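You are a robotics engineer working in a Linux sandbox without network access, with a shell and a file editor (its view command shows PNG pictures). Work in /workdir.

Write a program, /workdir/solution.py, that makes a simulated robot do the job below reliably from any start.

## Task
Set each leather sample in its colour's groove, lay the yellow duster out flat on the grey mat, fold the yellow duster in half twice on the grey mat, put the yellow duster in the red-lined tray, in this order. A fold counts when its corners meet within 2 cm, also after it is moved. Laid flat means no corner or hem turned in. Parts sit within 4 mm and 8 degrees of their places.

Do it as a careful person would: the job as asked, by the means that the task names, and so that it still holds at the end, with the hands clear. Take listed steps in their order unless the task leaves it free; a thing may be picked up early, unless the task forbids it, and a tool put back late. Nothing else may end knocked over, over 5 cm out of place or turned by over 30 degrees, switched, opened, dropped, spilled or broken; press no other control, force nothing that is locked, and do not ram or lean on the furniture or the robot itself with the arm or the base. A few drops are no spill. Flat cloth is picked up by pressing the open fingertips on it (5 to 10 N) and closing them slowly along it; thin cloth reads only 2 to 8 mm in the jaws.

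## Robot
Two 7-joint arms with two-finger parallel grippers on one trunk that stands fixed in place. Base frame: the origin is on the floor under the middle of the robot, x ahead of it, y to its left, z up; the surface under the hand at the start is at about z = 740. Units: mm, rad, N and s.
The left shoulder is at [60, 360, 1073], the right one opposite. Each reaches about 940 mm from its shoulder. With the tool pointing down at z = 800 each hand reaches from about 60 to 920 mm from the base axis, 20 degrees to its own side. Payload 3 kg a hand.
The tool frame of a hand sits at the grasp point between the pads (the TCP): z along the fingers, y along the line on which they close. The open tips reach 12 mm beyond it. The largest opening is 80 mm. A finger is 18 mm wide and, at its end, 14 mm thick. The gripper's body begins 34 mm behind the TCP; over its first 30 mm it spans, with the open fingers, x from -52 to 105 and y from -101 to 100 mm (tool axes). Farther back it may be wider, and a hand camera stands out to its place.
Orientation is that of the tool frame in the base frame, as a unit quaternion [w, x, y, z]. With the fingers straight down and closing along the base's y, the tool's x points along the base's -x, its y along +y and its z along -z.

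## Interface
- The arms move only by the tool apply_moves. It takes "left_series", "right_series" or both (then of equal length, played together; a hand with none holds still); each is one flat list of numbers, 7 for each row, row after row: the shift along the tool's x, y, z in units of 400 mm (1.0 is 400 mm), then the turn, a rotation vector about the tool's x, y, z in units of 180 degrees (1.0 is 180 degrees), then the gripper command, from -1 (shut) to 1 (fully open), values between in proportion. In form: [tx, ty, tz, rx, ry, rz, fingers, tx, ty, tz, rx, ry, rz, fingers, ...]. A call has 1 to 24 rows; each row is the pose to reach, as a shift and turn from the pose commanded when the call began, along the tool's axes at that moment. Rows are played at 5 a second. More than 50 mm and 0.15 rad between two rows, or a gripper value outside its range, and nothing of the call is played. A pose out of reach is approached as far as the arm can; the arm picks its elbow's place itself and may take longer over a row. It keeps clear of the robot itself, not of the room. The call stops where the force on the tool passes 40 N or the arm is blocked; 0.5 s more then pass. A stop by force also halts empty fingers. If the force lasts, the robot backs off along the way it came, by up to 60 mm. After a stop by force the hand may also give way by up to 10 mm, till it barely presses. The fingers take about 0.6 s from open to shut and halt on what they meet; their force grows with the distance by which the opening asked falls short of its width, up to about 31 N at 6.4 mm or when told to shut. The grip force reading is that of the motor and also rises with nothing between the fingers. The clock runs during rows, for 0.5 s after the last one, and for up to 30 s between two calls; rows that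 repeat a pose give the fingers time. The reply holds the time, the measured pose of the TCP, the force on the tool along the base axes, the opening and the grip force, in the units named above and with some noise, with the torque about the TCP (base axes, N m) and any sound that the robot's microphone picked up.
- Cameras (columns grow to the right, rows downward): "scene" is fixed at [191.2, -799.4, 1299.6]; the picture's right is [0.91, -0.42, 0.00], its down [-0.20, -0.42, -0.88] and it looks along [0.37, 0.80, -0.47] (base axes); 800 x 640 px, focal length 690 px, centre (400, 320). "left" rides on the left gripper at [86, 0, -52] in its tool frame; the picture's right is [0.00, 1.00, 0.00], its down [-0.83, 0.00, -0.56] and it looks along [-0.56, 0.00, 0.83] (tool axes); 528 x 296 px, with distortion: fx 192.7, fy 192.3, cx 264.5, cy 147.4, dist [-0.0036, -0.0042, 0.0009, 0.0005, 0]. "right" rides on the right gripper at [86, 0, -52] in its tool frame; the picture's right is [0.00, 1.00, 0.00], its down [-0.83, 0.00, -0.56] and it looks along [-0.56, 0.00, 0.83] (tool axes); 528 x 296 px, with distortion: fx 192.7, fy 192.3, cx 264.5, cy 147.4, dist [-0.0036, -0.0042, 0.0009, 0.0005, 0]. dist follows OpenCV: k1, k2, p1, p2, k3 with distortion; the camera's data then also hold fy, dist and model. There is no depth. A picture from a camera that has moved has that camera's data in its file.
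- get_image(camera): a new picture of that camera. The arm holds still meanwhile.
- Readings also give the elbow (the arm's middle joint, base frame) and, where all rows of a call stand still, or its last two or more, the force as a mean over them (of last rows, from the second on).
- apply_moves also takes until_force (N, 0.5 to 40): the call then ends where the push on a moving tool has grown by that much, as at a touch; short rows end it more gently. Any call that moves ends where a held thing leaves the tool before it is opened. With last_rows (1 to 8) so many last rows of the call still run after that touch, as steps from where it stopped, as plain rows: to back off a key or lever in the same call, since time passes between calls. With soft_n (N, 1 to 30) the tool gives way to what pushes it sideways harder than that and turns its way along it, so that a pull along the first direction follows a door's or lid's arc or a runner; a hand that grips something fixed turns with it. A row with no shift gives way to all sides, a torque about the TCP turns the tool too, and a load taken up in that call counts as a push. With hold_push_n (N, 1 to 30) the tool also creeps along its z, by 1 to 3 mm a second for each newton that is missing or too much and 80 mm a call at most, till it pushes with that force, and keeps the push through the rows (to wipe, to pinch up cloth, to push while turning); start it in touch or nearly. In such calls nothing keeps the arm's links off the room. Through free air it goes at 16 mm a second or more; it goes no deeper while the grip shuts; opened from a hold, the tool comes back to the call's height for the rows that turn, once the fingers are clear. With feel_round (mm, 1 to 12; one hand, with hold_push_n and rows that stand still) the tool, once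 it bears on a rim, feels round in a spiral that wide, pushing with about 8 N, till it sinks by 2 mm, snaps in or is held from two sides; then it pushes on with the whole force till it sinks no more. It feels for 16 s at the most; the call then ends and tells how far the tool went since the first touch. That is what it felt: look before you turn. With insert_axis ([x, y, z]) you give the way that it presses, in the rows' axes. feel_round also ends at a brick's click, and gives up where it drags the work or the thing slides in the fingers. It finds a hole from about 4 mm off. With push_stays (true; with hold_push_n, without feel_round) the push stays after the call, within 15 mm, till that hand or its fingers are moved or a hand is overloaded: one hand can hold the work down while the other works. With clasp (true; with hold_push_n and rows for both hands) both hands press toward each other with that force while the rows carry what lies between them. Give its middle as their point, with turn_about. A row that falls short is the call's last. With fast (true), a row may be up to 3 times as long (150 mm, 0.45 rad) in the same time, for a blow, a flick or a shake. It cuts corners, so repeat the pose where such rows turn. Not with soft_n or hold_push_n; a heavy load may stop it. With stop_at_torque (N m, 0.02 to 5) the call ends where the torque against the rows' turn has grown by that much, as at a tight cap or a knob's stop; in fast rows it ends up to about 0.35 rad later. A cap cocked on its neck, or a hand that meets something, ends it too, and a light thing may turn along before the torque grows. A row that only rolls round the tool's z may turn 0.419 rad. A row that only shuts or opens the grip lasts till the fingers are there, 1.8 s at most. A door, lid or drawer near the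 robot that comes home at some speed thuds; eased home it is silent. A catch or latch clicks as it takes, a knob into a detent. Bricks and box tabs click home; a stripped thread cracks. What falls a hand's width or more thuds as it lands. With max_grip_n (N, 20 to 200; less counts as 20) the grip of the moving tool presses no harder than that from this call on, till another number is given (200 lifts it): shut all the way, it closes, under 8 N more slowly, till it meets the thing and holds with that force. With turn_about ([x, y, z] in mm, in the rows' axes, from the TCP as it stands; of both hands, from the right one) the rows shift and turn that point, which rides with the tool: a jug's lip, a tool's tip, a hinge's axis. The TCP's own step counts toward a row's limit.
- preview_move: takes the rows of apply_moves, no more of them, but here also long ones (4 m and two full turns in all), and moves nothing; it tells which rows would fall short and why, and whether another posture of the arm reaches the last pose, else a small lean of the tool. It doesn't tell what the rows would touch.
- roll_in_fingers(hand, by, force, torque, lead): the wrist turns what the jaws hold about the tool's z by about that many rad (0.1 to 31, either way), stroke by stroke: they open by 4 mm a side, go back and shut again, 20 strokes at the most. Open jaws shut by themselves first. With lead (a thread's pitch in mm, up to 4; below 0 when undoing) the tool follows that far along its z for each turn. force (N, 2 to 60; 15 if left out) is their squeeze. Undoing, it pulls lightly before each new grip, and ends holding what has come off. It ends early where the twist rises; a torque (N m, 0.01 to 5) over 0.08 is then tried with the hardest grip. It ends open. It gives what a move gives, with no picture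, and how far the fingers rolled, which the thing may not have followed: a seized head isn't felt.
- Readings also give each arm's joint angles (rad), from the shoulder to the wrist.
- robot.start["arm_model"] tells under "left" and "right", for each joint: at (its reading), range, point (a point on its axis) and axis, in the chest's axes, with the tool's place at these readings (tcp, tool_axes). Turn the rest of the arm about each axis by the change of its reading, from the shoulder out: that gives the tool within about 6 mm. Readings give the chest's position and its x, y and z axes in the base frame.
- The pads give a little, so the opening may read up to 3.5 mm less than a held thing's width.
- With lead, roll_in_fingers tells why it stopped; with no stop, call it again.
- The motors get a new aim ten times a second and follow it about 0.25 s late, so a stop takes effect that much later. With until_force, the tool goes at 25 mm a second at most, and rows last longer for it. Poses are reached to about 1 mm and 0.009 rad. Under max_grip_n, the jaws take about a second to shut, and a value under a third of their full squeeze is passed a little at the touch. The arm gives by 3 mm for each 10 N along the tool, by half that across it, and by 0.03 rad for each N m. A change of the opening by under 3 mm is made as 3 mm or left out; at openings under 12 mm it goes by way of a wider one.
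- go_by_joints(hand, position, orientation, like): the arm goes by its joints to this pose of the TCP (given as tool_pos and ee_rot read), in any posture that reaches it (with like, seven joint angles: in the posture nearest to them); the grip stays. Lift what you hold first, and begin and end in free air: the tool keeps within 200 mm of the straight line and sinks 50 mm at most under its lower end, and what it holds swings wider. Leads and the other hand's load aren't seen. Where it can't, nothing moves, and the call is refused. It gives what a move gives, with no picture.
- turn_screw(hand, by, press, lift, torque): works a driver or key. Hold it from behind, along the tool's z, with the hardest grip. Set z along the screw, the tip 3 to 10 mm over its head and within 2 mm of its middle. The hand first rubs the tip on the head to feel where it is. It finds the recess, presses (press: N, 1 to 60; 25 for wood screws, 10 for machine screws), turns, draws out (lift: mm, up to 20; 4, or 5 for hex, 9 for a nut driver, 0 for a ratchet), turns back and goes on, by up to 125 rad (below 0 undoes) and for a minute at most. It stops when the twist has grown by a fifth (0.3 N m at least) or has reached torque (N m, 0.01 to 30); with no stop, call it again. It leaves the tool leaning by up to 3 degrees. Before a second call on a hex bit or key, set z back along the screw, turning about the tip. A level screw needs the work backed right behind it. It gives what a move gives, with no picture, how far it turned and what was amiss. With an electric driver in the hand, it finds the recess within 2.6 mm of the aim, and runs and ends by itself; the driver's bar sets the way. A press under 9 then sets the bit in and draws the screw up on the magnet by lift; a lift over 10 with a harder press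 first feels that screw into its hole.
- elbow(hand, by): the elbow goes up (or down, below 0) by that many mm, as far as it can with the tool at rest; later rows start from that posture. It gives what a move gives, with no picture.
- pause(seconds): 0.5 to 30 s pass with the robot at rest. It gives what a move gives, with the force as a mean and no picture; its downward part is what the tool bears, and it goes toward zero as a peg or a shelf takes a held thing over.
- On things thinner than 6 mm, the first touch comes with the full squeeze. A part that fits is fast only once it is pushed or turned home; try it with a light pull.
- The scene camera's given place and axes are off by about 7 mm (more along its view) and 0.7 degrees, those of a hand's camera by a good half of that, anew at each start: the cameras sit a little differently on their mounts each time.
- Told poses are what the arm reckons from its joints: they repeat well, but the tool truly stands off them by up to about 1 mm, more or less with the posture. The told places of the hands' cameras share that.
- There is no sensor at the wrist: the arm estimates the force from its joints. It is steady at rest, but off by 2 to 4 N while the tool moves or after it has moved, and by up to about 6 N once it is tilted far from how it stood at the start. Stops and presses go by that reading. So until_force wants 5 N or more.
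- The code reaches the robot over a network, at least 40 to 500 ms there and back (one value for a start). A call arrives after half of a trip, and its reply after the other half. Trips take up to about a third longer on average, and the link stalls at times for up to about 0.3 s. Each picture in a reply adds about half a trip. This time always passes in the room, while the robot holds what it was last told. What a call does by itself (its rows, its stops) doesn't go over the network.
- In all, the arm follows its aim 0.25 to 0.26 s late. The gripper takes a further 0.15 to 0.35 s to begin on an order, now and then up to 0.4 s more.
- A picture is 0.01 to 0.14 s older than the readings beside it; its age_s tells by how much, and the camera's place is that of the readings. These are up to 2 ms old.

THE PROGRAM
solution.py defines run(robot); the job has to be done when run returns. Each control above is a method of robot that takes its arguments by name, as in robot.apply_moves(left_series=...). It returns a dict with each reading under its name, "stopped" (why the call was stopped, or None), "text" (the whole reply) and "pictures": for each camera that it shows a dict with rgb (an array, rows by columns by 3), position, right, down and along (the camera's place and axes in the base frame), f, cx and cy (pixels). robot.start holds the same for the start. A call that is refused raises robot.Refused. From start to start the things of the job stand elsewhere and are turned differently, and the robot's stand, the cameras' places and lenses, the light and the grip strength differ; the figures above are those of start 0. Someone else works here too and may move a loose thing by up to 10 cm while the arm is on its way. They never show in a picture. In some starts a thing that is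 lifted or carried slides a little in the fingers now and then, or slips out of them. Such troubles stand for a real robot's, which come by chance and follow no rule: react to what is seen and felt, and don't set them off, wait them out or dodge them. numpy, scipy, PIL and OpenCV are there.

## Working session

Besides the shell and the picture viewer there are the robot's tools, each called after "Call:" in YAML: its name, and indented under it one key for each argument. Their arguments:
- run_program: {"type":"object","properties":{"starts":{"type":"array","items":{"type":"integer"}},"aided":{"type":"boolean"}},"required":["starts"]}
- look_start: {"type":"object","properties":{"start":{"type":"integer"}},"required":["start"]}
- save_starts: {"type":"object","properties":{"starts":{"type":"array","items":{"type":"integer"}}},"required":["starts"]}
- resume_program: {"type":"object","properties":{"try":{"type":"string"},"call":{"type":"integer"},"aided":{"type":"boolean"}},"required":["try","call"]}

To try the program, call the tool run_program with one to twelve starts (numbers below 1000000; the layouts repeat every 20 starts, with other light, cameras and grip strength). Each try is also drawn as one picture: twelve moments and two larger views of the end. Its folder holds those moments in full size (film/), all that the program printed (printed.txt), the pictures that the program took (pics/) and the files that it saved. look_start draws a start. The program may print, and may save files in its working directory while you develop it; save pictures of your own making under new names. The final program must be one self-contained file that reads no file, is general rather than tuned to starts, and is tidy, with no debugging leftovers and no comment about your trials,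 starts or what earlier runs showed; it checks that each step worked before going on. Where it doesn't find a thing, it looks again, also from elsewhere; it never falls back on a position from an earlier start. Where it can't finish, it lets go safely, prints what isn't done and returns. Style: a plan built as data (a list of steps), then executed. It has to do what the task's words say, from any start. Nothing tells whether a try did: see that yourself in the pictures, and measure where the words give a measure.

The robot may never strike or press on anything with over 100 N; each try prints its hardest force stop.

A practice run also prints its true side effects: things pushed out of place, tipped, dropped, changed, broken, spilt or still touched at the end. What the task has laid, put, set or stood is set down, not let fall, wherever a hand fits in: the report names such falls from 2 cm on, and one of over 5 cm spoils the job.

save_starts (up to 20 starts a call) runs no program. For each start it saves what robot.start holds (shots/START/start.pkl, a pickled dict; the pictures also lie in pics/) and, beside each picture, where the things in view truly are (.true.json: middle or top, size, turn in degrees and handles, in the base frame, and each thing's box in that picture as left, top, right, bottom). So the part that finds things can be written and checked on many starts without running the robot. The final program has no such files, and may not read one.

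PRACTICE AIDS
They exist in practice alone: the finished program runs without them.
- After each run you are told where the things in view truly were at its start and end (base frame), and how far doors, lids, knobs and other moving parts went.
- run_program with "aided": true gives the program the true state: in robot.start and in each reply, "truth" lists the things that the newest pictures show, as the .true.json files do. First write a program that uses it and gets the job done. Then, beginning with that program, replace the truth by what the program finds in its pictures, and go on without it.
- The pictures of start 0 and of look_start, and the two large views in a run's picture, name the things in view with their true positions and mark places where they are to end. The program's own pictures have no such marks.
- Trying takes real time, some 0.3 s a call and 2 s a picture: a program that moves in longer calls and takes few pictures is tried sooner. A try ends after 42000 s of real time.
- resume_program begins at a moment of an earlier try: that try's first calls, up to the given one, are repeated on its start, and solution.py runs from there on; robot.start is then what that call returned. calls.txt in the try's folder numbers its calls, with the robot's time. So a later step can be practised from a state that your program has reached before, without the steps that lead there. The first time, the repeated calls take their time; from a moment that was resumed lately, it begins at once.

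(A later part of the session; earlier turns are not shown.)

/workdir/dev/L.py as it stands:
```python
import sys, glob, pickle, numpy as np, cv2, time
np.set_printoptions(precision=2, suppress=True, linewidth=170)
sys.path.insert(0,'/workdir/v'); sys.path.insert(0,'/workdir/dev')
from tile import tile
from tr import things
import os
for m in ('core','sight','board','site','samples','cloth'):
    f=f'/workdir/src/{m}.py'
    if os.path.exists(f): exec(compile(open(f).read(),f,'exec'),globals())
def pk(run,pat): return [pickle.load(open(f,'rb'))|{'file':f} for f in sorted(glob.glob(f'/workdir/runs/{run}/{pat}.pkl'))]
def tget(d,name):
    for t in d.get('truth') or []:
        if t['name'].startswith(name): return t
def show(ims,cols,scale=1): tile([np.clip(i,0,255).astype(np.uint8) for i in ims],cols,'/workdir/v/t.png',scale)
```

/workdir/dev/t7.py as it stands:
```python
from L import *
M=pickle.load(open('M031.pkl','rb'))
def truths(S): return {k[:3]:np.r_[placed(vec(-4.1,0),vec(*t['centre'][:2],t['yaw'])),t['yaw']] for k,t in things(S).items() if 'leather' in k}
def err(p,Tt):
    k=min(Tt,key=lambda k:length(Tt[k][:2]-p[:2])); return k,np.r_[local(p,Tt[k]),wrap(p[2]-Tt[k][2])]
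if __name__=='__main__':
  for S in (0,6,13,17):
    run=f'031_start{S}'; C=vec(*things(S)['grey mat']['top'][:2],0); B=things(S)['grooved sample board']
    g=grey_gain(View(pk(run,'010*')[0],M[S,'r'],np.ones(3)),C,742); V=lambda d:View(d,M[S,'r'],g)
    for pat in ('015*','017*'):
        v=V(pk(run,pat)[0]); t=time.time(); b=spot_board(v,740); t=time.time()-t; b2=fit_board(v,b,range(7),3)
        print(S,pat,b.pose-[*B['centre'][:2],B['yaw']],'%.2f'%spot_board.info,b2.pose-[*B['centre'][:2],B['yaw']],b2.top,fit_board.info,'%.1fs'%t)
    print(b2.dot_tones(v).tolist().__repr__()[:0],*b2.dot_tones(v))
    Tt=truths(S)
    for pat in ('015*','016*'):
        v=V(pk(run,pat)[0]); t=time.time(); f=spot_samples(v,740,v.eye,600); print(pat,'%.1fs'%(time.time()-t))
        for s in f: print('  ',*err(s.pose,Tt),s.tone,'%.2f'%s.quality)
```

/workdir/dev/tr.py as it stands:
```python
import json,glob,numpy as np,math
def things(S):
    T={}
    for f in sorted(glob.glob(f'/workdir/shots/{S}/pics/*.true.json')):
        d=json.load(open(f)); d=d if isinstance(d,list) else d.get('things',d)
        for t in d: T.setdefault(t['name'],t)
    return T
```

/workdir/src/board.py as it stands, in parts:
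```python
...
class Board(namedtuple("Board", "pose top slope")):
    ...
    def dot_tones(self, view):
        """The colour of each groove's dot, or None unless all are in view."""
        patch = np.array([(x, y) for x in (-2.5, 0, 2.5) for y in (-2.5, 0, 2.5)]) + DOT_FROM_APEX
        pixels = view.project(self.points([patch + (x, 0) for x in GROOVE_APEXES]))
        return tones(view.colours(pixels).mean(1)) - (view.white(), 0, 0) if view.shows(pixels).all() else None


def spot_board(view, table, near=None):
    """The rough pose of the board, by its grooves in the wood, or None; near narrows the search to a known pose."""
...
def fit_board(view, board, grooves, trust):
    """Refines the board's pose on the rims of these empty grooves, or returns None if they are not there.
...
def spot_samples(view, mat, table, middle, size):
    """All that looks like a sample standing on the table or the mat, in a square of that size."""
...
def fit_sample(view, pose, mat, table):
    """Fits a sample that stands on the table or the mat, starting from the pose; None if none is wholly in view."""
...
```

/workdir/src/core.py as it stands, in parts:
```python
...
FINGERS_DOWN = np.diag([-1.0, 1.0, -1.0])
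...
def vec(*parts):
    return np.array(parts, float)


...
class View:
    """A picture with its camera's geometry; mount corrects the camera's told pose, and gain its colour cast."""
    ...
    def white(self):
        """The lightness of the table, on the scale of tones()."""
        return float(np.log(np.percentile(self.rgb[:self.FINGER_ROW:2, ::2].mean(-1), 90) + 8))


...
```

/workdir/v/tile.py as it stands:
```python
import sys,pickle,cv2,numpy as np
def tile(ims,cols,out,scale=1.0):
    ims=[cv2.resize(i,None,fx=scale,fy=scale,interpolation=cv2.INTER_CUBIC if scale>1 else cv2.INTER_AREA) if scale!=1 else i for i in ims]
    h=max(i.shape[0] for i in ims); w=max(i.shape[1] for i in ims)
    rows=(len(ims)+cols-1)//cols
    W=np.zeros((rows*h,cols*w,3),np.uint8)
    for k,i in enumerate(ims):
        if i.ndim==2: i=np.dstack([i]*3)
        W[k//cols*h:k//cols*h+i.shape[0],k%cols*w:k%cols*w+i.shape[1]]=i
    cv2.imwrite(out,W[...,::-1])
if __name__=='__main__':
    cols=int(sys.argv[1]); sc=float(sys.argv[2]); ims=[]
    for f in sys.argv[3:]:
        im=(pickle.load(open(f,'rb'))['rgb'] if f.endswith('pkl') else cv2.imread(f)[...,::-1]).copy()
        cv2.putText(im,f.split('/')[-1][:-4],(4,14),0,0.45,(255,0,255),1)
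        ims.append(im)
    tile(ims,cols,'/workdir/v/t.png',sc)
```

Call:
run_program:
  starts: [1,6,13,17]
  aided: true

```text
start 1: the program ran to its end; ended at 285 s after 158 calls; force stops 0; side effects: none; picture: runs/032_start1/film.png
truly, at the start (base frame, mm): grooved sample board middle [433.0, -259.0, 746.0], turned -90.0 degrees; tan leather sample middle [560.0, -304.0, 745.0], turned -87.0 degrees; black leather sample middle [591.0, -262.0, 745.0], turned -99.0 degrees; red leather sample middle [718.0, -211.0, 745.0], turned 113.0 degrees; teal leather sample middle [556.0, -182.0, 745.0], turned 87.0 degrees; brown studded leather sample middle [698.0, -369.0, 745.0], turned 178.0 degrees; silver glitter leather sample middle [576.0, -219.0, 745.0], turned -87.0 degrees; pink glitter leather sample middle [730.0, -284.0, 745.0], turned 75.0 degrees; yellow duster middle [765.0, 397.0, 757.0], its own corners [[869.0, 418.0, 741.0], [850.0, 343.0, 752.0], [676.0, 407.0, 741.0], [736.0, 491.0, 742.0]], 26% lying open; grey mat top [567.0, 60.0, 742.0], turned 90.0 degrees; cloth tray top [470.0, 390.0, 744.0], turned -90.0 degrees; sample leaflet middle [911.0, -151.0, 873.0], turned -91.0 degrees; red-lined tray middle [470.0, 390.0, 752.0], turned -90.0 degrees; blue-lined tray middle [732.0, -505.0, 750.0], turned -90.0 degrees; folded teal t-shirt middle [522.0, -502.0, 771.0], turned -89.0 degrees; folded teal t-shirt middle [525.0, -498.0, 750.0], turned -91.0 degrees
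truly, at the end (base frame, mm): grooved sample board middle [434.0, -258.0, 746.0], turned -90.0 degrees; tan leather sample middle [434.0, -183.0, 753.0], turned -90.0 degrees; black leather sample middle [433.0, -208.0, 753.0], turned -90.0 degrees; red leather sample middle [434.0, -233.0, 753.0], turned -91.0 degrees; teal leather sample middle [434.0, -258.0, 753.0], turned -91.0 degrees; brown studded leather sample middle [433.0, -283.0, 753.0], turned -90.0 degrees; silver glitter leather sample middle [433.0, -307.0, 753.0], turned -90.0 degrees; pink glitter leather sample middle [433.0, -333.0, 753.0], turned -90.0 degrees; yellow duster middle [765.0, 397.0, 757.0], its own corners [[869.0, 418.0, 741.0], [850.0, 343.0, 752.0], [676.0, 407.0, 741.0], [736.0, 491.0, 742.0]], 26% lying open; grey mat top [567.0, 60.0, 742.0], turned 90.0 degrees; cloth tray top [470.0, 390.0, 744.0], turned -90.0 degrees; folded teal t-shirt middle [522.0, -502.0, 771.0], turned -89.0 degrees; folded teal t-shirt middle [525.0, -498.0, 750.0], turned -91.0 degrees; red-lined tray middle [470.0, 390.0, 752.0], turned -90.0 degrees; blue-lined tray middle [732.0, -505.0, 750.0], turned -90.0 degrees; pink tin middle [507.0, -705.0, 755.0], turned -90.0 degrees
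left [567.85  59.18   0.09] [ 0.73  3.05 -0.44  0.01 -0.09 -0.18] (np.float64(-0.3576659048561409), np.float64(0.05940192758620461), [160, 72, 84, 41, 77], np.float64(0.4541068191419045)) 754.7
right [567.15  60.27   0.04] [-2.97  1.9  13.16 -0.25 -0.56  0.34] (np.float64(-0.20102878886992354), np.float64(0.04186240192239453), [160, 131, 82, 36, 75], np.float64(0.3823727248995897)) 754.1
mat err [ 0.5  -0.27] 740.1000000000001
seen 4 [0.59 0.24 0.36 1.16 0.3  0.48 0.22] [ 816.62 -143.42   -1.  ]
seen 7 [0.19 0.24 0.36 0.45 0.27 0.16 0.22] [ 816.62 -143.42   -1.  ]
seen 7 [0.19 0.25 0.36 0.45 0.16 0.13 0.16] [ 816.62 -143.42   -1.  ]
seen 7 [0.26 0.25 0.36 0.45 0.16 0.16 0.16] [ 816.62 -143.42   -1.  ]
seen 7 [0.26 0.25 0.36 0.45 0.16 0.16 0.19] [ 816.62 -143.42   -1.  ]
seen 7 [0.26 0.25 0.36 0.32 0.16 0.16 0.19] [ 816.62 -143.42   -1.  ]
tan t 107.8 yaw 3 lean 0 w 6.0   hold [ -1.18  -0.01 -89.38] 0.96 spot 0.91 False board [-0.11 -0.11 -0.11] 121 122 depth 4.0 => [-0.6 -0.4] 1.0 tilt 0 [748.0, 758.0]
bla t 127.5 yaw -9 lean 0 w 5.3   hold [ -0.09  -0.34 -89.95] 0.97 spot 0.99 False board [ 0.1  -0.26 -0.08] 119 120 depth 3.6 => [-0.6 -0.9] 1.0 tilt 0 [748.0, 758.0]
red t 156.3 yaw 202 lean 0 w 6.1   hold [ -0.49   0.04 -89.74] 0.96 spot 1.18 False board [-0.07  0.21  0.08] 104 106 depth 4.0 => [-0.6  0.6] 0.0 tilt 0 [748.0, 758.0]
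tea t 184.2 yaw 177 lean 0 w 5.3   hold [ -1.61   0.37 -89.16] 0.95 spot 1.26 False board [-0.13  0.09 -0.07] 81 81 depth 3.7 => [-0.6  1.1] -1.0 tilt 0 [748.0, 758.0]
seen 2 [0.35 0.49 0.23] [ 816.62 -143.42   -1.  ]
bro t 218.4 yaw -91 lean 0 w 5.3   hold [ -0.97   0.05 -89.49] 0.96 spot 1.17 False board [-0.27 -0.1  -0.14] 54 54 depth 4.0 => [ 0.4 -0.9] -1.0 tilt 0 [748.0, 758.0]
seen 1 [0.48 0.22] [ 816.62 -143.42   -1.  ]
seen 2 [0.16 0.22] [ 816.62 -143.42   -1.  ]
sil t 247.4 yaw 4 lean 0 w 5.3   hold [  0.21  -0.4  -90.11] 0.95 spot 1.10 False board [ 0.19 -0.02 -0.34] 27 27 depth 3.9 => [-0.6 -0.2] 1.0 tilt 0 [748.0, 758.0]
pin t 269.2 yaw 165 lean 0 w 5.3   hold [  0.59  -0.11 -90.31] 0.98 spot 0.88 False board [-0.66  0.22  0.32] 14 27 depth 3.7 => [-0.6 -1. ] 0.0 tilt 0 [748.0, 758.0]
284.2 249.03292036056519

start 6: the program ran to its end; ended at 208 s after 129 calls; force stops 0; side effects: none; picture: runs/032_start6/film.png
truly, at the start (base frame, mm): grooved sample board middle [345.0, -317.0, 748.0], turned -80.0 degrees; tan leather sample middle [697.0, -302.0, 745.0], turned 176.0 degrees; black leather sample middle [543.0, -418.0, 745.0], turned -80.0 degrees; red leather sample middle [642.0, -485.0, 745.0], turned -106.0 degrees; teal leather sample middle [505.0, -327.0, 745.0], turned -99.0 degrees; brown studded leather sample middle [439.0, -485.0, 745.0], turned -79.0 degrees; silver glitter leather sample middle [499.0, -376.0, 745.0], turned -85.0 degrees; pink glitter leather sample middle [604.0, -336.0, 745.0], turned -35.0 degrees; yellow duster middle [638.0, 241.0, 757.0], its own corners [[724.0, 275.0, 741.0], [723.0, 190.0, 741.0], [563.0, 280.0, 741.0], [645.0, 333.0, 741.0]], 22% lying open; grey mat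 top [467.0, -90.0, 742.0], turned 90.0 degrees; cloth tray top [387.0, 206.0, 744.0], turned -91.0 degrees; red-lined tray middle [387.0, 206.0, 752.0], turned -91.0 degrees; sample leaflet middle [816.0, -305.0, 873.0], turned -90.0 degrees
truly, at the end (base frame, mm): grooved sample board middle [344.0, -305.0, 748.0], turned -80.0 degrees; tan leather sample middle [697.0, -302.0, 745.0], turned 176.0 degrees; black leather sample middle [335.0, -257.0, 755.0], turned -79.0 degrees; red leather sample middle [339.0, -281.0, 755.0], turned -79.0 degrees; teal leather sample middle [344.0, -306.0, 755.0], turned -80.0 degrees; brown studded leather sample middle [349.0, -331.0, 754.0], turned -80.0 degrees; silver glitter leather sample middle [353.0, -354.0, 754.0], turned -80.0 degrees; pink glitter leather sample middle [358.0, -379.0, 754.0], turned -81.0 degrees; yellow duster middle [638.0, 241.0, 757.0], its own corners [[724.0, 275.0, 741.0], [723.0, 190.0, 741.0], [563.0, 280.0, 741.0], [645.0, 333.0, 741.0]], 22% lying open; grey mat top [467.0, -90.0, 742.0], turned 90.0 degrees; cloth tray top [387.0, 206.0, 744.0], turned -91.0 degrees; folded teal t-shirt middle [423.0, -652.0, 771.0], turned -89.0 degrees; folded teal t-shirt middle [426.0, -648.0, 750.0], turned -91.0 degrees; red-lined tray middle [387.0, 206.0, 752.0], turned -91.0 degrees; blue-lined tray middle [632.0, -655.0, 750.0], turned -90.0 degrees
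left [466.89 -91.12   0.03] [-5.23  4.68  2.24 -0.61 -0.04 -0.3 ] (np.float64(-0.36058214116233667), np.float64(0.05414224297329715), [136, 69, 70, 39, 76], np.float64(0.3977725649407801)) 754.5
right [466.54 -90.21   0.12] [-4.79  2.12  2.42  0.06 -0.35 -0.28] (np.float64(-0.34661427960741803), np.float64(0.051545124768738175), [128, 70, 71, 41, 76], np.float64(0.27933113855002684)) 754.0
mat err [-0.28 -0.66] 739.95
seen 6 [0.21 0.21 0.23 0.26 0.26 0.15 0.21] [ 719.04 -306.38    0.  ]
seen 7 [0.21 0.21 0.23 0.3  0.19 0.15 0.21] [ 719.04 -306.38    0.  ]
HITCH 0 the fingers came down on something
bla t 94.7 yaw 10 lean 0 w 5.5   hold [ -0.89  -0.48 -89.53] 0.95 spot 1.24 False board [ 0.29 -0.02  0.06] 166 170 depth 3.7 => [ 0.6 -0.5] 0.0 tilt 1 [750.0, 760.0]
red t 116.4 yaw -16 lean 0 w 5.5   hold [ -0.05  -0.48 -89.97] 0.97 spot 1.36 False board [-0.06  0.12  0.06] 154 155 depth 3.2 => [-1.1 -0.6] 0.0 tilt 1 [750.0, 760.0]
tea t 135.7 yaw -9 lean 0 w 5.5   hold [ -1.65  -0.72 -89.14] 0.96 spot 1.31 False board [-0.03  0.05 -0.02] 120 122 depth 3.0 => [-0.6 -0. ] 0.0 tilt 1 [749.0, 760.0]
bro t 160.1 yaw 12 lean 0 w 6.2   hold [ -0.47  -0.52 -89.76] 0.95 spot 1.18 False board [-0.23  0.63  0.13] 87 88 depth 2.9 => [-0.3 -0.3] -1.0 tilt 1 [749.0, 759.0]
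sil t 177.7 yaw 6 lean 0 w 5.5   hold [ -0.02  -0.94 -89.99] 0.94 spot 1.09 False board [-0.17  0.16  0.  ] 57 59 depth 3.3 => [0.4 1.2] 0.0 tilt 1 [749.0, 759.0]
pin t 196.4 yaw 55 lean 0 w 5.5   hold [ -1.43  -0.98 -89.26] 0.97 spot 0.95 False depth 3.3 => [-0.3  1. ] -1.0 tilt 1 [748.0, 759.0]
207.9 176.20627760887146

start 13: the program ran to its end; ended at 221 s after 144 calls; force stops 1, the hardest at 40 N; side effects: none; picture: runs/032_start13/film.png
truly, at the start (base frame, mm): grooved sample board middle [350.0, -280.0, 748.0], turned 75.0 degrees; tan leather sample middle [614.0, -340.0, 745.0], turned -93.0 degrees; black leather sample middle [512.0, -381.0, 745.0], turned -87.0 degrees; red leather sample middle [638.0, -387.0, 745.0], turned -76.0 degrees; teal leather sample middle [519.0, -248.0, 747.0], turned 5.0 degrees; brown studded leather sample middle [637.0, -441.0, 745.0], turned -74.0 degrees; silver glitter leather sample middle [499.0, -322.0, 745.0], turned -89.0 degrees; pink glitter leather sample middle [606.0, -272.0, 745.0], turned 128.0 degrees; yellow duster middle [657.0, 306.0, 757.0], its own corners [[749.0, 354.0, 741.0], [752.0, 270.0, 741.0], [562.0, 304.0, 742.0], [643.0, 391.0, 741.0]], 26% lying open; grey mat top [467.0, -40.0, 742.0], turned 90.0 degrees; cloth tray top [369.0, 273.0, 744.0], turned -94.0 degrees; sample leaflet middle [813.0, -261.0, 873.0], turned -88.0 degrees; red-lined tray middle [369.0, 273.0, 752.0], turned -94.0 degrees; folded teal t-shirt middle [423.0, -602.0, 771.0], turned -89.0 degrees
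truly, at the end (base frame, mm): grooved sample board middle [350.0, -284.0, 748.0], turned 73.0 degrees; tan leather sample middle [328.0, -356.0, 753.0], turned 73.0 degrees; black leather sample middle [336.0, -331.0, 754.0], turned 73.0 degrees; red leather sample middle [343.0, -307.0, 754.0], turned 73.0 degrees; teal leather sample middle [350.0, -283.0, 754.0], turned 73.0 degrees; brown studded leather sample middle [357.0, -260.0, 755.0], turned 73.0 degrees; silver glitter leather sample middle [364.0, -237.0, 755.0], turned 73.0 degrees; pink glitter leather sample middle [398.0, -218.0, 760.0], turned 41.0 degrees; yellow duster middle [657.0, 306.0, 757.0], its own corners [[749.0, 354.0, 741.0], [752.0, 270.0, 741.0], [562.0, 304.0, 742.0], [643.0, 391.0, 741.0]], 26% lying open; grey mat top [467.0, -40.0, 742.0], turned 90.0 degrees; cloth tray top [369.0, 273.0, 744.0], turned -94.0 degrees; red-lined tray middle [369.0, 273.0, 752.0], turned -94.0 degrees; folded teal t-shirt middle [426.0, -598.0, 750.0], turned -91.0 degrees; folded teal t-shirt middle [423.0, -602.0, 771.0], turned -89.0 degrees; sample leaflet middle [813.0, -261.0, 873.0], turned -88.0 degrees
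left [466.5  -39.89   0.11] [ 3.52 -0.51  2.97  0.18 -0.22  0.24] (np.float64(-0.27349893748955073), np.float64(0.052410509469256454), [147, 72, 82, 38, 75], np.float64(0.3032266585622703)) 754.2
right [466.87 -40.06  -0.03] [-1.12  3.78  0.64  0.21  0.01  0.24] (np.float64(-0.30685542950338984), np.float64(0.04420722844428822), [148, 74, 73, 40, 75], np.float64(0.3305429272113954)) 754.6
mat err [-0.31  0.03] 740.1000000000001
seen 7 [0.25 0.2  0.37 0.31 0.25 0.12 0.21] [ 718.24 -268.21    2.  ]
tan t 68.1 yaw 176 lean 0 w 5.5   hold [-0.33  0.2  89.83] 0.96 spot 1.17 False board [0.29 0.02 0.03] 155 159 STOP 78.7 ['go:231', 'insert:907', 'set_sample:920', 'run:971'] stopped in row 5 (right hand): the force on the tool passed its limit at 40 N (the readings are from after the
HITCH 0 stopped in row 5 (right hand): the force on the tool passed its limit at 40 N (the readings are from after the stop); the commanded pose is now the measured one
bla t 94.2 yaw 182 lean 0 w 5.5   hold [-0.13  0.35 89.93] 0.96 spot 1.30 False board [0.65 1.61 0.32] 164 179 depth 3.2 => [-1.3 -1.1] 1.0 tilt 1 [749.0, 759.0]
red t 121.9 yaw 193 lean 0 w 5.5   hold [-0.17 -0.03 89.91] 0.95 spot 1.44 False board [ 0.3  -0.07 -0.04] 141 156 depth 3.5 => [-1.6 -0.2] 0.0 tilt 1 [749.0, 759.0]
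tea t 144.4 yaw -85 lean 0 w 5.5   hold [ 0.47  0.48 90.24] 0.92 spot 1.50 False board [0.26 0.1  0.05] 110 125 depth 3.2 => [-0.6  0. ] 0.0 tilt 1 [749.0, 760.0]
bro t 164.9 yaw 196 lean 0 w 5.5   hold [-0.16  0.23 89.91] 0.95 spot 1.56 False board [ 0.14 -0.18 -0.  ] 87 96 depth 3.5 => [-0.6 -0.1] 0.0 tilt 1 [749.0, 760.0]
sil t 190.2 yaw 180 lean 0 w 5.5   hold [-0.65  0.7  89.66] 0.91 spot 1.50 False board [0.42 0.1  0.04] 54 64 depth 3.5 => [-0.6 -0.2] 0.0 tilt 1 [750.0, 760.0]
pin t 210.9 yaw 38 lean 0 w 5.5   hold [-0.5   0.17 89.74] 0.98 spot 1.35 False board [ -8.83  15.43 -31.94] 18 21 depth -0.4 => [  2.2 -24.4] -32.0 tilt 1 [755.0, 766.0]
221.2 197.07079815864563

start 17: the program ran to its end; ended at 288 s after 148 calls; force stops 0; side effects: none; picture: runs/032_start17/film.png
truly, at the start (base frame, mm): grooved sample board middle [455.0, -207.0, 748.0], turned 109.0 degrees; tan leather sample middle [721.0, -305.0, 745.0], turned -86.0 degrees; black leather sample middle [648.0, -363.0, 745.0], turned 3.0 degrees; red leather sample middle [727.0, -351.0, 745.0], turned -96.0 degrees; teal leather sample middle [716.0, -422.0, 745.0], turned -35.0 degrees; brown studded leather sample middle [557.0, -373.0, 745.0], turned -47.0 degrees; silver glitter leather sample middle [623.0, -258.0, 745.0], turned -69.0 degrees; pink glitter leather sample middle [785.0, -119.0, 745.0], turned 3.0 degrees; yellow duster middle [738.0, 325.0, 758.0], its own corners [[808.0, 362.0, 741.0], [824.0, 292.0, 745.0], [664.0, 362.0, 741.0], [753.0, 414.0, 741.0]], 22% lying open; grey mat top [567.0, 10.0, 742.0], turned 90.0 degrees; cloth tray top [481.0, 327.0, 744.0], turned -85.0 degrees; red-lined tray middle [481.0, 327.0, 752.0],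 turned -85.0 degrees; folded teal t-shirt middle [523.0, -552.0, 771.0], turned -89.0 degrees; folded teal t-shirt middle [526.0, -548.0, 750.0], turned -91.0 degrees
truly, at the end (base frame, mm): grooved sample board middle [455.0, -207.0, 748.0], turned 111.0 degrees; tan leather sample middle [481.0, -278.0, 754.0], turned 110.0 degrees; black leather sample middle [472.0, -253.0, 754.0], turned 111.0 degrees; red leather sample middle [464.0, -230.0, 754.0], turned 111.0 degrees; teal leather sample middle [455.0, -207.0, 755.0], turned 111.0 degrees; brown studded leather sample middle [446.0, -183.0, 755.0], turned 111.0 degrees; silver glitter leather sample middle [623.0, -258.0, 745.0], turned -69.0 degrees; pink glitter leather sample middle [431.0, -137.0, 758.0], turned 112.0 degrees; yellow duster middle [738.0, 325.0, 758.0], its own corners [[808.0, 362.0, 741.0], [824.0, 292.0, 745.0], [664.0, 362.0, 741.0], [753.0, 414.0, 741.0]], 22% lying open; grey mat top [567.0, 10.0, 742.0], turned 90.0 degrees; cloth tray top [481.0, 327.0, 744.0], turned -85.0 degrees; red-lined tray middle [481.0, 327.0, 752.0], turned -85.0 degrees; folded teal t-shirt middle [526.0, -548.0, 750.0], turned -91.0 degrees; folded teal t-shirt middle [523.0, -552.0, 771.0], turned -89.0 degrees
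left [567.42  10.83   0.22] [ 0.91  0.19 -0.74  0.32  0.05 -0.04] (np.float64(-0.3508335762598963), np.float64(0.04256014085063466), [148, 70, 83, 39, 78], np.float64(0.174916538027615)) 754.1
right [566.34   8.82  -0.15] [ 2.07 -5.55  4.55 -0.15 -0.15 -0.42] (np.float64(-0.3179784388055289), np.float64(0.048621271670978794), [148, 69, 80, 39, 76], np.float64(0.49706363295203887)) 754.0
mat err [-0.12 -0.17] 739.75
seen 6 [0.23 0.22 0.35 0.32 0.21 0.13 0.22] [ 831.31 -188.57    0.5 ]
seen 7 [0.23 0.22 0.35 0.32 0.21 0.13 0.22] [ 831.31 -188.57    0.5 ]
tan t 88.2 yaw 184 lean 0 w 5.6   hold [-0.58 -0.89 89.7 ] 0.97 spot 0.89 True depth 3.4 => [-0.9 -0.6] 1.0 tilt 1 [748.0, 759.0]
bla t 111.8 yaw -88 lean 0 w 5.6   hold [ 0.11 -0.49 90.06] 0.96 spot 0.99 False board [ 0.25 -0.31  0.02] 101 107 depth 3.3 => [-0.6 -0.8] 0.0 tilt 1 [749.0, 759.0]
red t 135.9 yaw 174 lean 0 w 5.6   hold [-1.02 -1.08 89.47] 0.9 spot 1.19 False board [ 0.11 -0.36  0.04] 91 92 depth 3.1 => [-0.3 -0.6] 0.0 tilt 1 [749.0, 760.0]
tea t 159.7 yaw 54 lean 0 w 5.6   hold [ -1.16  -0.84 -89.39] 0.92 spot 1.16 False board [-0.87  0.9  -0.11] 70 71 depth 3.2 => [-0.2  1. ] -1.0 tilt 1 [749.0, 760.0]
bro t 184.9 yaw 43 lean 0 w 5.6   hold [  1.51  -1.47 -90.79] 0.96 spot 1.12 False board [-0.09  0.04  0.03] 44 46 depth 3.4 => [ 0.  -0.2] 0.0 tilt 1 [750.0, 760.0]
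seen 2 [0.09 0.23] [ 831.31 -188.57    0.5 ]
seen 2 [0.11 0.24] [ 831.31 -188.57    0.5 ]
seen 2 [0.13 0.23] [ 831.31 -188.57    0.5 ]
HITCH 5 the sample is not found
pin t 274.6 yaw -88 lean 12 w 5.6 clear 15   hold [-3.   -2.23 88.44] 0.91 spot 1.00 False board [ 1.75 -1.61  0.14] 25 25 depth 1.2 => [-1.6 -2.8] 1.0 tilt 27 [749.0, 767.0]
287.8 229.90073823928833
```

```bash
cd /workdir; sed -n 907p runs/032_start13/solution.py; grep -n "" runs/032_start13/calls.txt | sed -n 44,54p | cut -c1-220; cd dev; cat > t13.py <<'E'
from L import *
for S in (6,13):
  last=None
  for d in pk(f'032_start{S}','*'):
    t=tget(d,'grooved')
    if t and (t['centre'][:2],t['yaw'])!=last: last=(t['centre'][:2],t['yaw']); print(S,d['file'][-22:],d['reading']['time_s'],last)
fs=pk('032_start6','*hitch')+pk('032_start17','*lean')+pk('032_start17','*inspect')[-1:]+pk('032_start17','*insert')[-2:]+pk('032_start13','*hitch')
show([d['rgb'] for d in fs],3)
E
python3 t13.py; ls ../runs/032_start17 | tr '\n' ' ' | cut -c 600-1500
```

```text
        arms.go(hand, self.over_groove(number, hold, -GROOVE_DEPTH - 3), step=2, until_force=6)
44:44 69.3 s get_image
45:45 72.6 s apply_moves
46:46 75.9 s apply_moves
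47:47 76.0 s get_image
48:48 77.1 s apply_moves
49:49 78.7 s apply_moves
50:50 78.7 s get_image
51:51 80.0 s apply_moves
52:52 83.7 s apply_moves
53:53 87.1 s apply_moves
54:54 90.5 s apply_moves
6 6/000_l_search_mat.pkl 3.7 ([345.0, -317.0], -80.0)
6 tart6/020_r_insert.pkl 107.2 ([346.0, -315.0], -80.0)
6 tart6/024_r_insert.pkl 128.1 ([345.0, -313.0], -80.0)
6 tart6/028_r_insert.pkl 146.3 ([345.0, -310.0], -80.0)
6 tart6/032_r_insert.pkl 170.4 ([345.0, -309.0], -80.0)
6 tart6/036_r_insert.pkl 188.6 ([344.0, -307.0], -80.0)
6 tart6/040_r_insert.pkl 207.9 ([344.0, -305.0], -80.0)
13 3/000_l_search_mat.pkl 4.0 ([350.0, -280.0], 75.0)
13 13/018_r_look_from.pkl 90.5 ([351.0, -278.0], 75.0)
13 art13/021_r_insert.pkl 109.2 ([351.0, -280.0], 74.0)
13 art13/025_r_insert.pkl 137.4 ([350.0, -282.0], 74.0)
13 art13/029_r_insert.pkl 153.7 ([350.0, -283.0], 74.0)
13 art13/033_r_insert.pkl 179.3 ([351.0, -283.0], 74.0)
13 art13/041_r_insert.pkl 221.2 ([350.0, -284.0], 73.0)
kl 030_r_insert.pkl 031_r_look_from.pkl 032_r_inspect.pkl 033_r_insert.pkl 034_r_insert.pkl 035_r_look_from.pkl 036_r_look_from.pkl 037_r_look_from.pkl 038_r_look_from.pkl 039_r_look_from.pkl 040_r_look_from.pkl 041_r_look_from.pkl 042_r_hitch.pkl 043_r_look_from.pkl 044_r_lean.pkl 045_r_inspect.pkl 046_r_insert.pkl 047_r_insert.pkl calls.txt film film.png pics printed.txt solution.py 
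```

View /workdir/v/t.png

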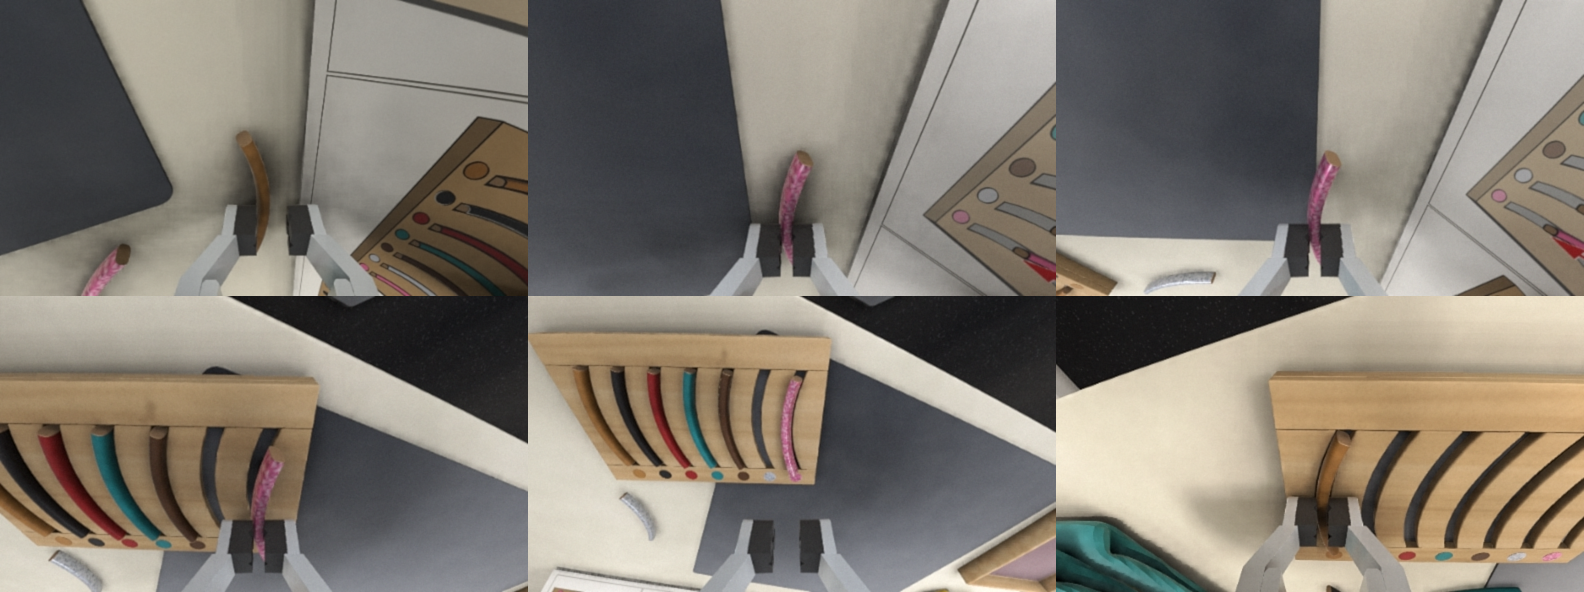

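```bash
cd /workdir/dev; cat > t14.py <<'E'
from L import *
from t7 import truths, err
d=pk('032_start6','*hitch')[0]; r=d['reading']; print(r['right_tool_pos'],r['right_ft_force'],r['right_torque'],r['right_joint angles'],r['stopped'], tget(d,'sample leaf'), tget(d,'tan'))
w,x,y,z=r['right_ee_rot']; print(Rotation.from_matrix(Rotation.from_quat([x,y,z,w]).as_matrix()@FINGERS_DOWN).as_euler('ZYX',degrees=True))
V=lambda d:View(d,d['mount'],d['gain'])
for S in (1,17):
  ds=pk(f'032_start{S}','*r_look_from'); C=vec(*things(S)['grey mat']['top'][:2],0)
  v=V(ds[1]); b=fit_board(v,spot_board(v,740),range(7),3); print(*b.dot_tones(v),v.white()); print(*b.dot_tones(V(ds[0])))
  for d in ds[2:4]:
    v=V(d)
    for s in spot_samples(v,C,740,v.eye,640): print('   ',err(s.pose,truths(S))[0],s.tone,'%.2f'%s.quality,end='')
    print()
ims=[]
for n in ('035','037'):
  d=pk('032_start17',n+'*')[0]; v=V(d); s=fit_sample(v,truths(17)['sil'],C,740); print(s); ims.append(d['rgb'])
show(ims+[ds[1]['rgb']],3)
E
python3 t14.py
```

```text
[698.2, -301.7, 764.1] [0.6, 0.7, 0.7] [0.08, 0.26, -0.28] [0.314, 0.74, -0.161, 2.037, 0.396, 0.016, 1.454] stopped in row 4 (right hand): the force on the tool changed by as much as was asked; the commanded pose now lies on the row's line, as far along as the tool got {'name': 'sample leaflet', 'centre': [821.0, -305.0, 873.0], 'size': [420.0, 193.0, 265.0], 'yaw': -90.0, 'tilt': 0, 'foot_top_z': [740.0, 1005.0]} {'name': 'tan leather sample', 'centre': [697.0, -302.0, 745.0], 'size': [14.0, 86.0, 10.0], 'yaw': 176.0, 'tilt': 0, 'foot_top_z': [740.0, 750.0]}
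[-93.73  -0.13  21.21]
[-0.5   0.33  0.72] [-1.21  0.1   0.14] [-0.92  0.98  0.59] [-0.71 -0.75 -0.32] [-1.04  0.32  0.49] [-0.01  0.02  0.03] [-0.28  0.55  0.11] 5.293304824724492
[-0.51  0.31  0.66] [-1.16  0.13  0.26] [-0.89  0.84  0.59] [-0.72 -0.56 -0.2 ] [-1.04  0.31  0.51] [-0.01  0.03  0.06] [-0.23  0.48  0.13]
    red [-1.05  0.71  0.51] 0.93    bro [-1.08  0.26  0.41] 0.81    pin [-0.37  0.39  0.15] 0.95    bla [-1.41  0.07  0.18] 0.86    bro [-0.59  0.22  0.49] 0.41
    tan [-0.66  0.3   0.6 ] 0.95    tea [-0.78 -0.45 -0.14] 0.90    bla [-1.25  0.08  0.21] 0.82    tan [-0.91 -0.71 -0.3 ] 0.35    sil [-0.2   0.03  0.08] 0.95
[-0.66  0.36  0.75] [-1.39  0.13  0.21] [-0.98  1.02  0.64] [-0.68 -0.71 -0.29] [-1.    0.34  0.54] [-0.18  0.04  0.07] [-0.22  0.52  0.13] 5.3706380281276624
[-0.57  0.33  0.7 ] [-1.17  0.17  0.32] [-0.83  0.79  0.62] [-0.58 -0.45 -0.12] [-0.84  0.3   0.5 ] [-0.04  0.05  0.1 ] [-0.1   0.44  0.15]
    red [-1.02  0.8   0.51] 0.91    tan [-0.69  0.29  0.58] 0.96    tea [-0.7  -0.52 -0.19] 0.91    pin [-0.24  0.37  0.14] 0.94    bla [-1.35  0.07  0.16] 0.85    sil [-0.12  0.03  0.09] 0.90    tea [-1.45 -0.63 -0.26] 0.32    tea [-0.54  0.22  0.49] 0.43    pin [-0.28  0.37  0.15] 0.74
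    bro [-1.04  0.23  0.36] 0.87    bro [-1.   -0.73 -0.31] 0.46    sil [-0.18  0.05  0.12] 0.34
Sample(pose=array([ 620.82, -254.4 ,  -70.12]), tone=array([-0.05,  0.02,  0.06]), quality=np.float64(0.6237711257932121))
Sample(pose=array([ 620.9 , -254.4 ,  -70.19]), tone=array([-0.05,  0.02,  0.07]), quality=np.float64(0.6018800079985903))
```

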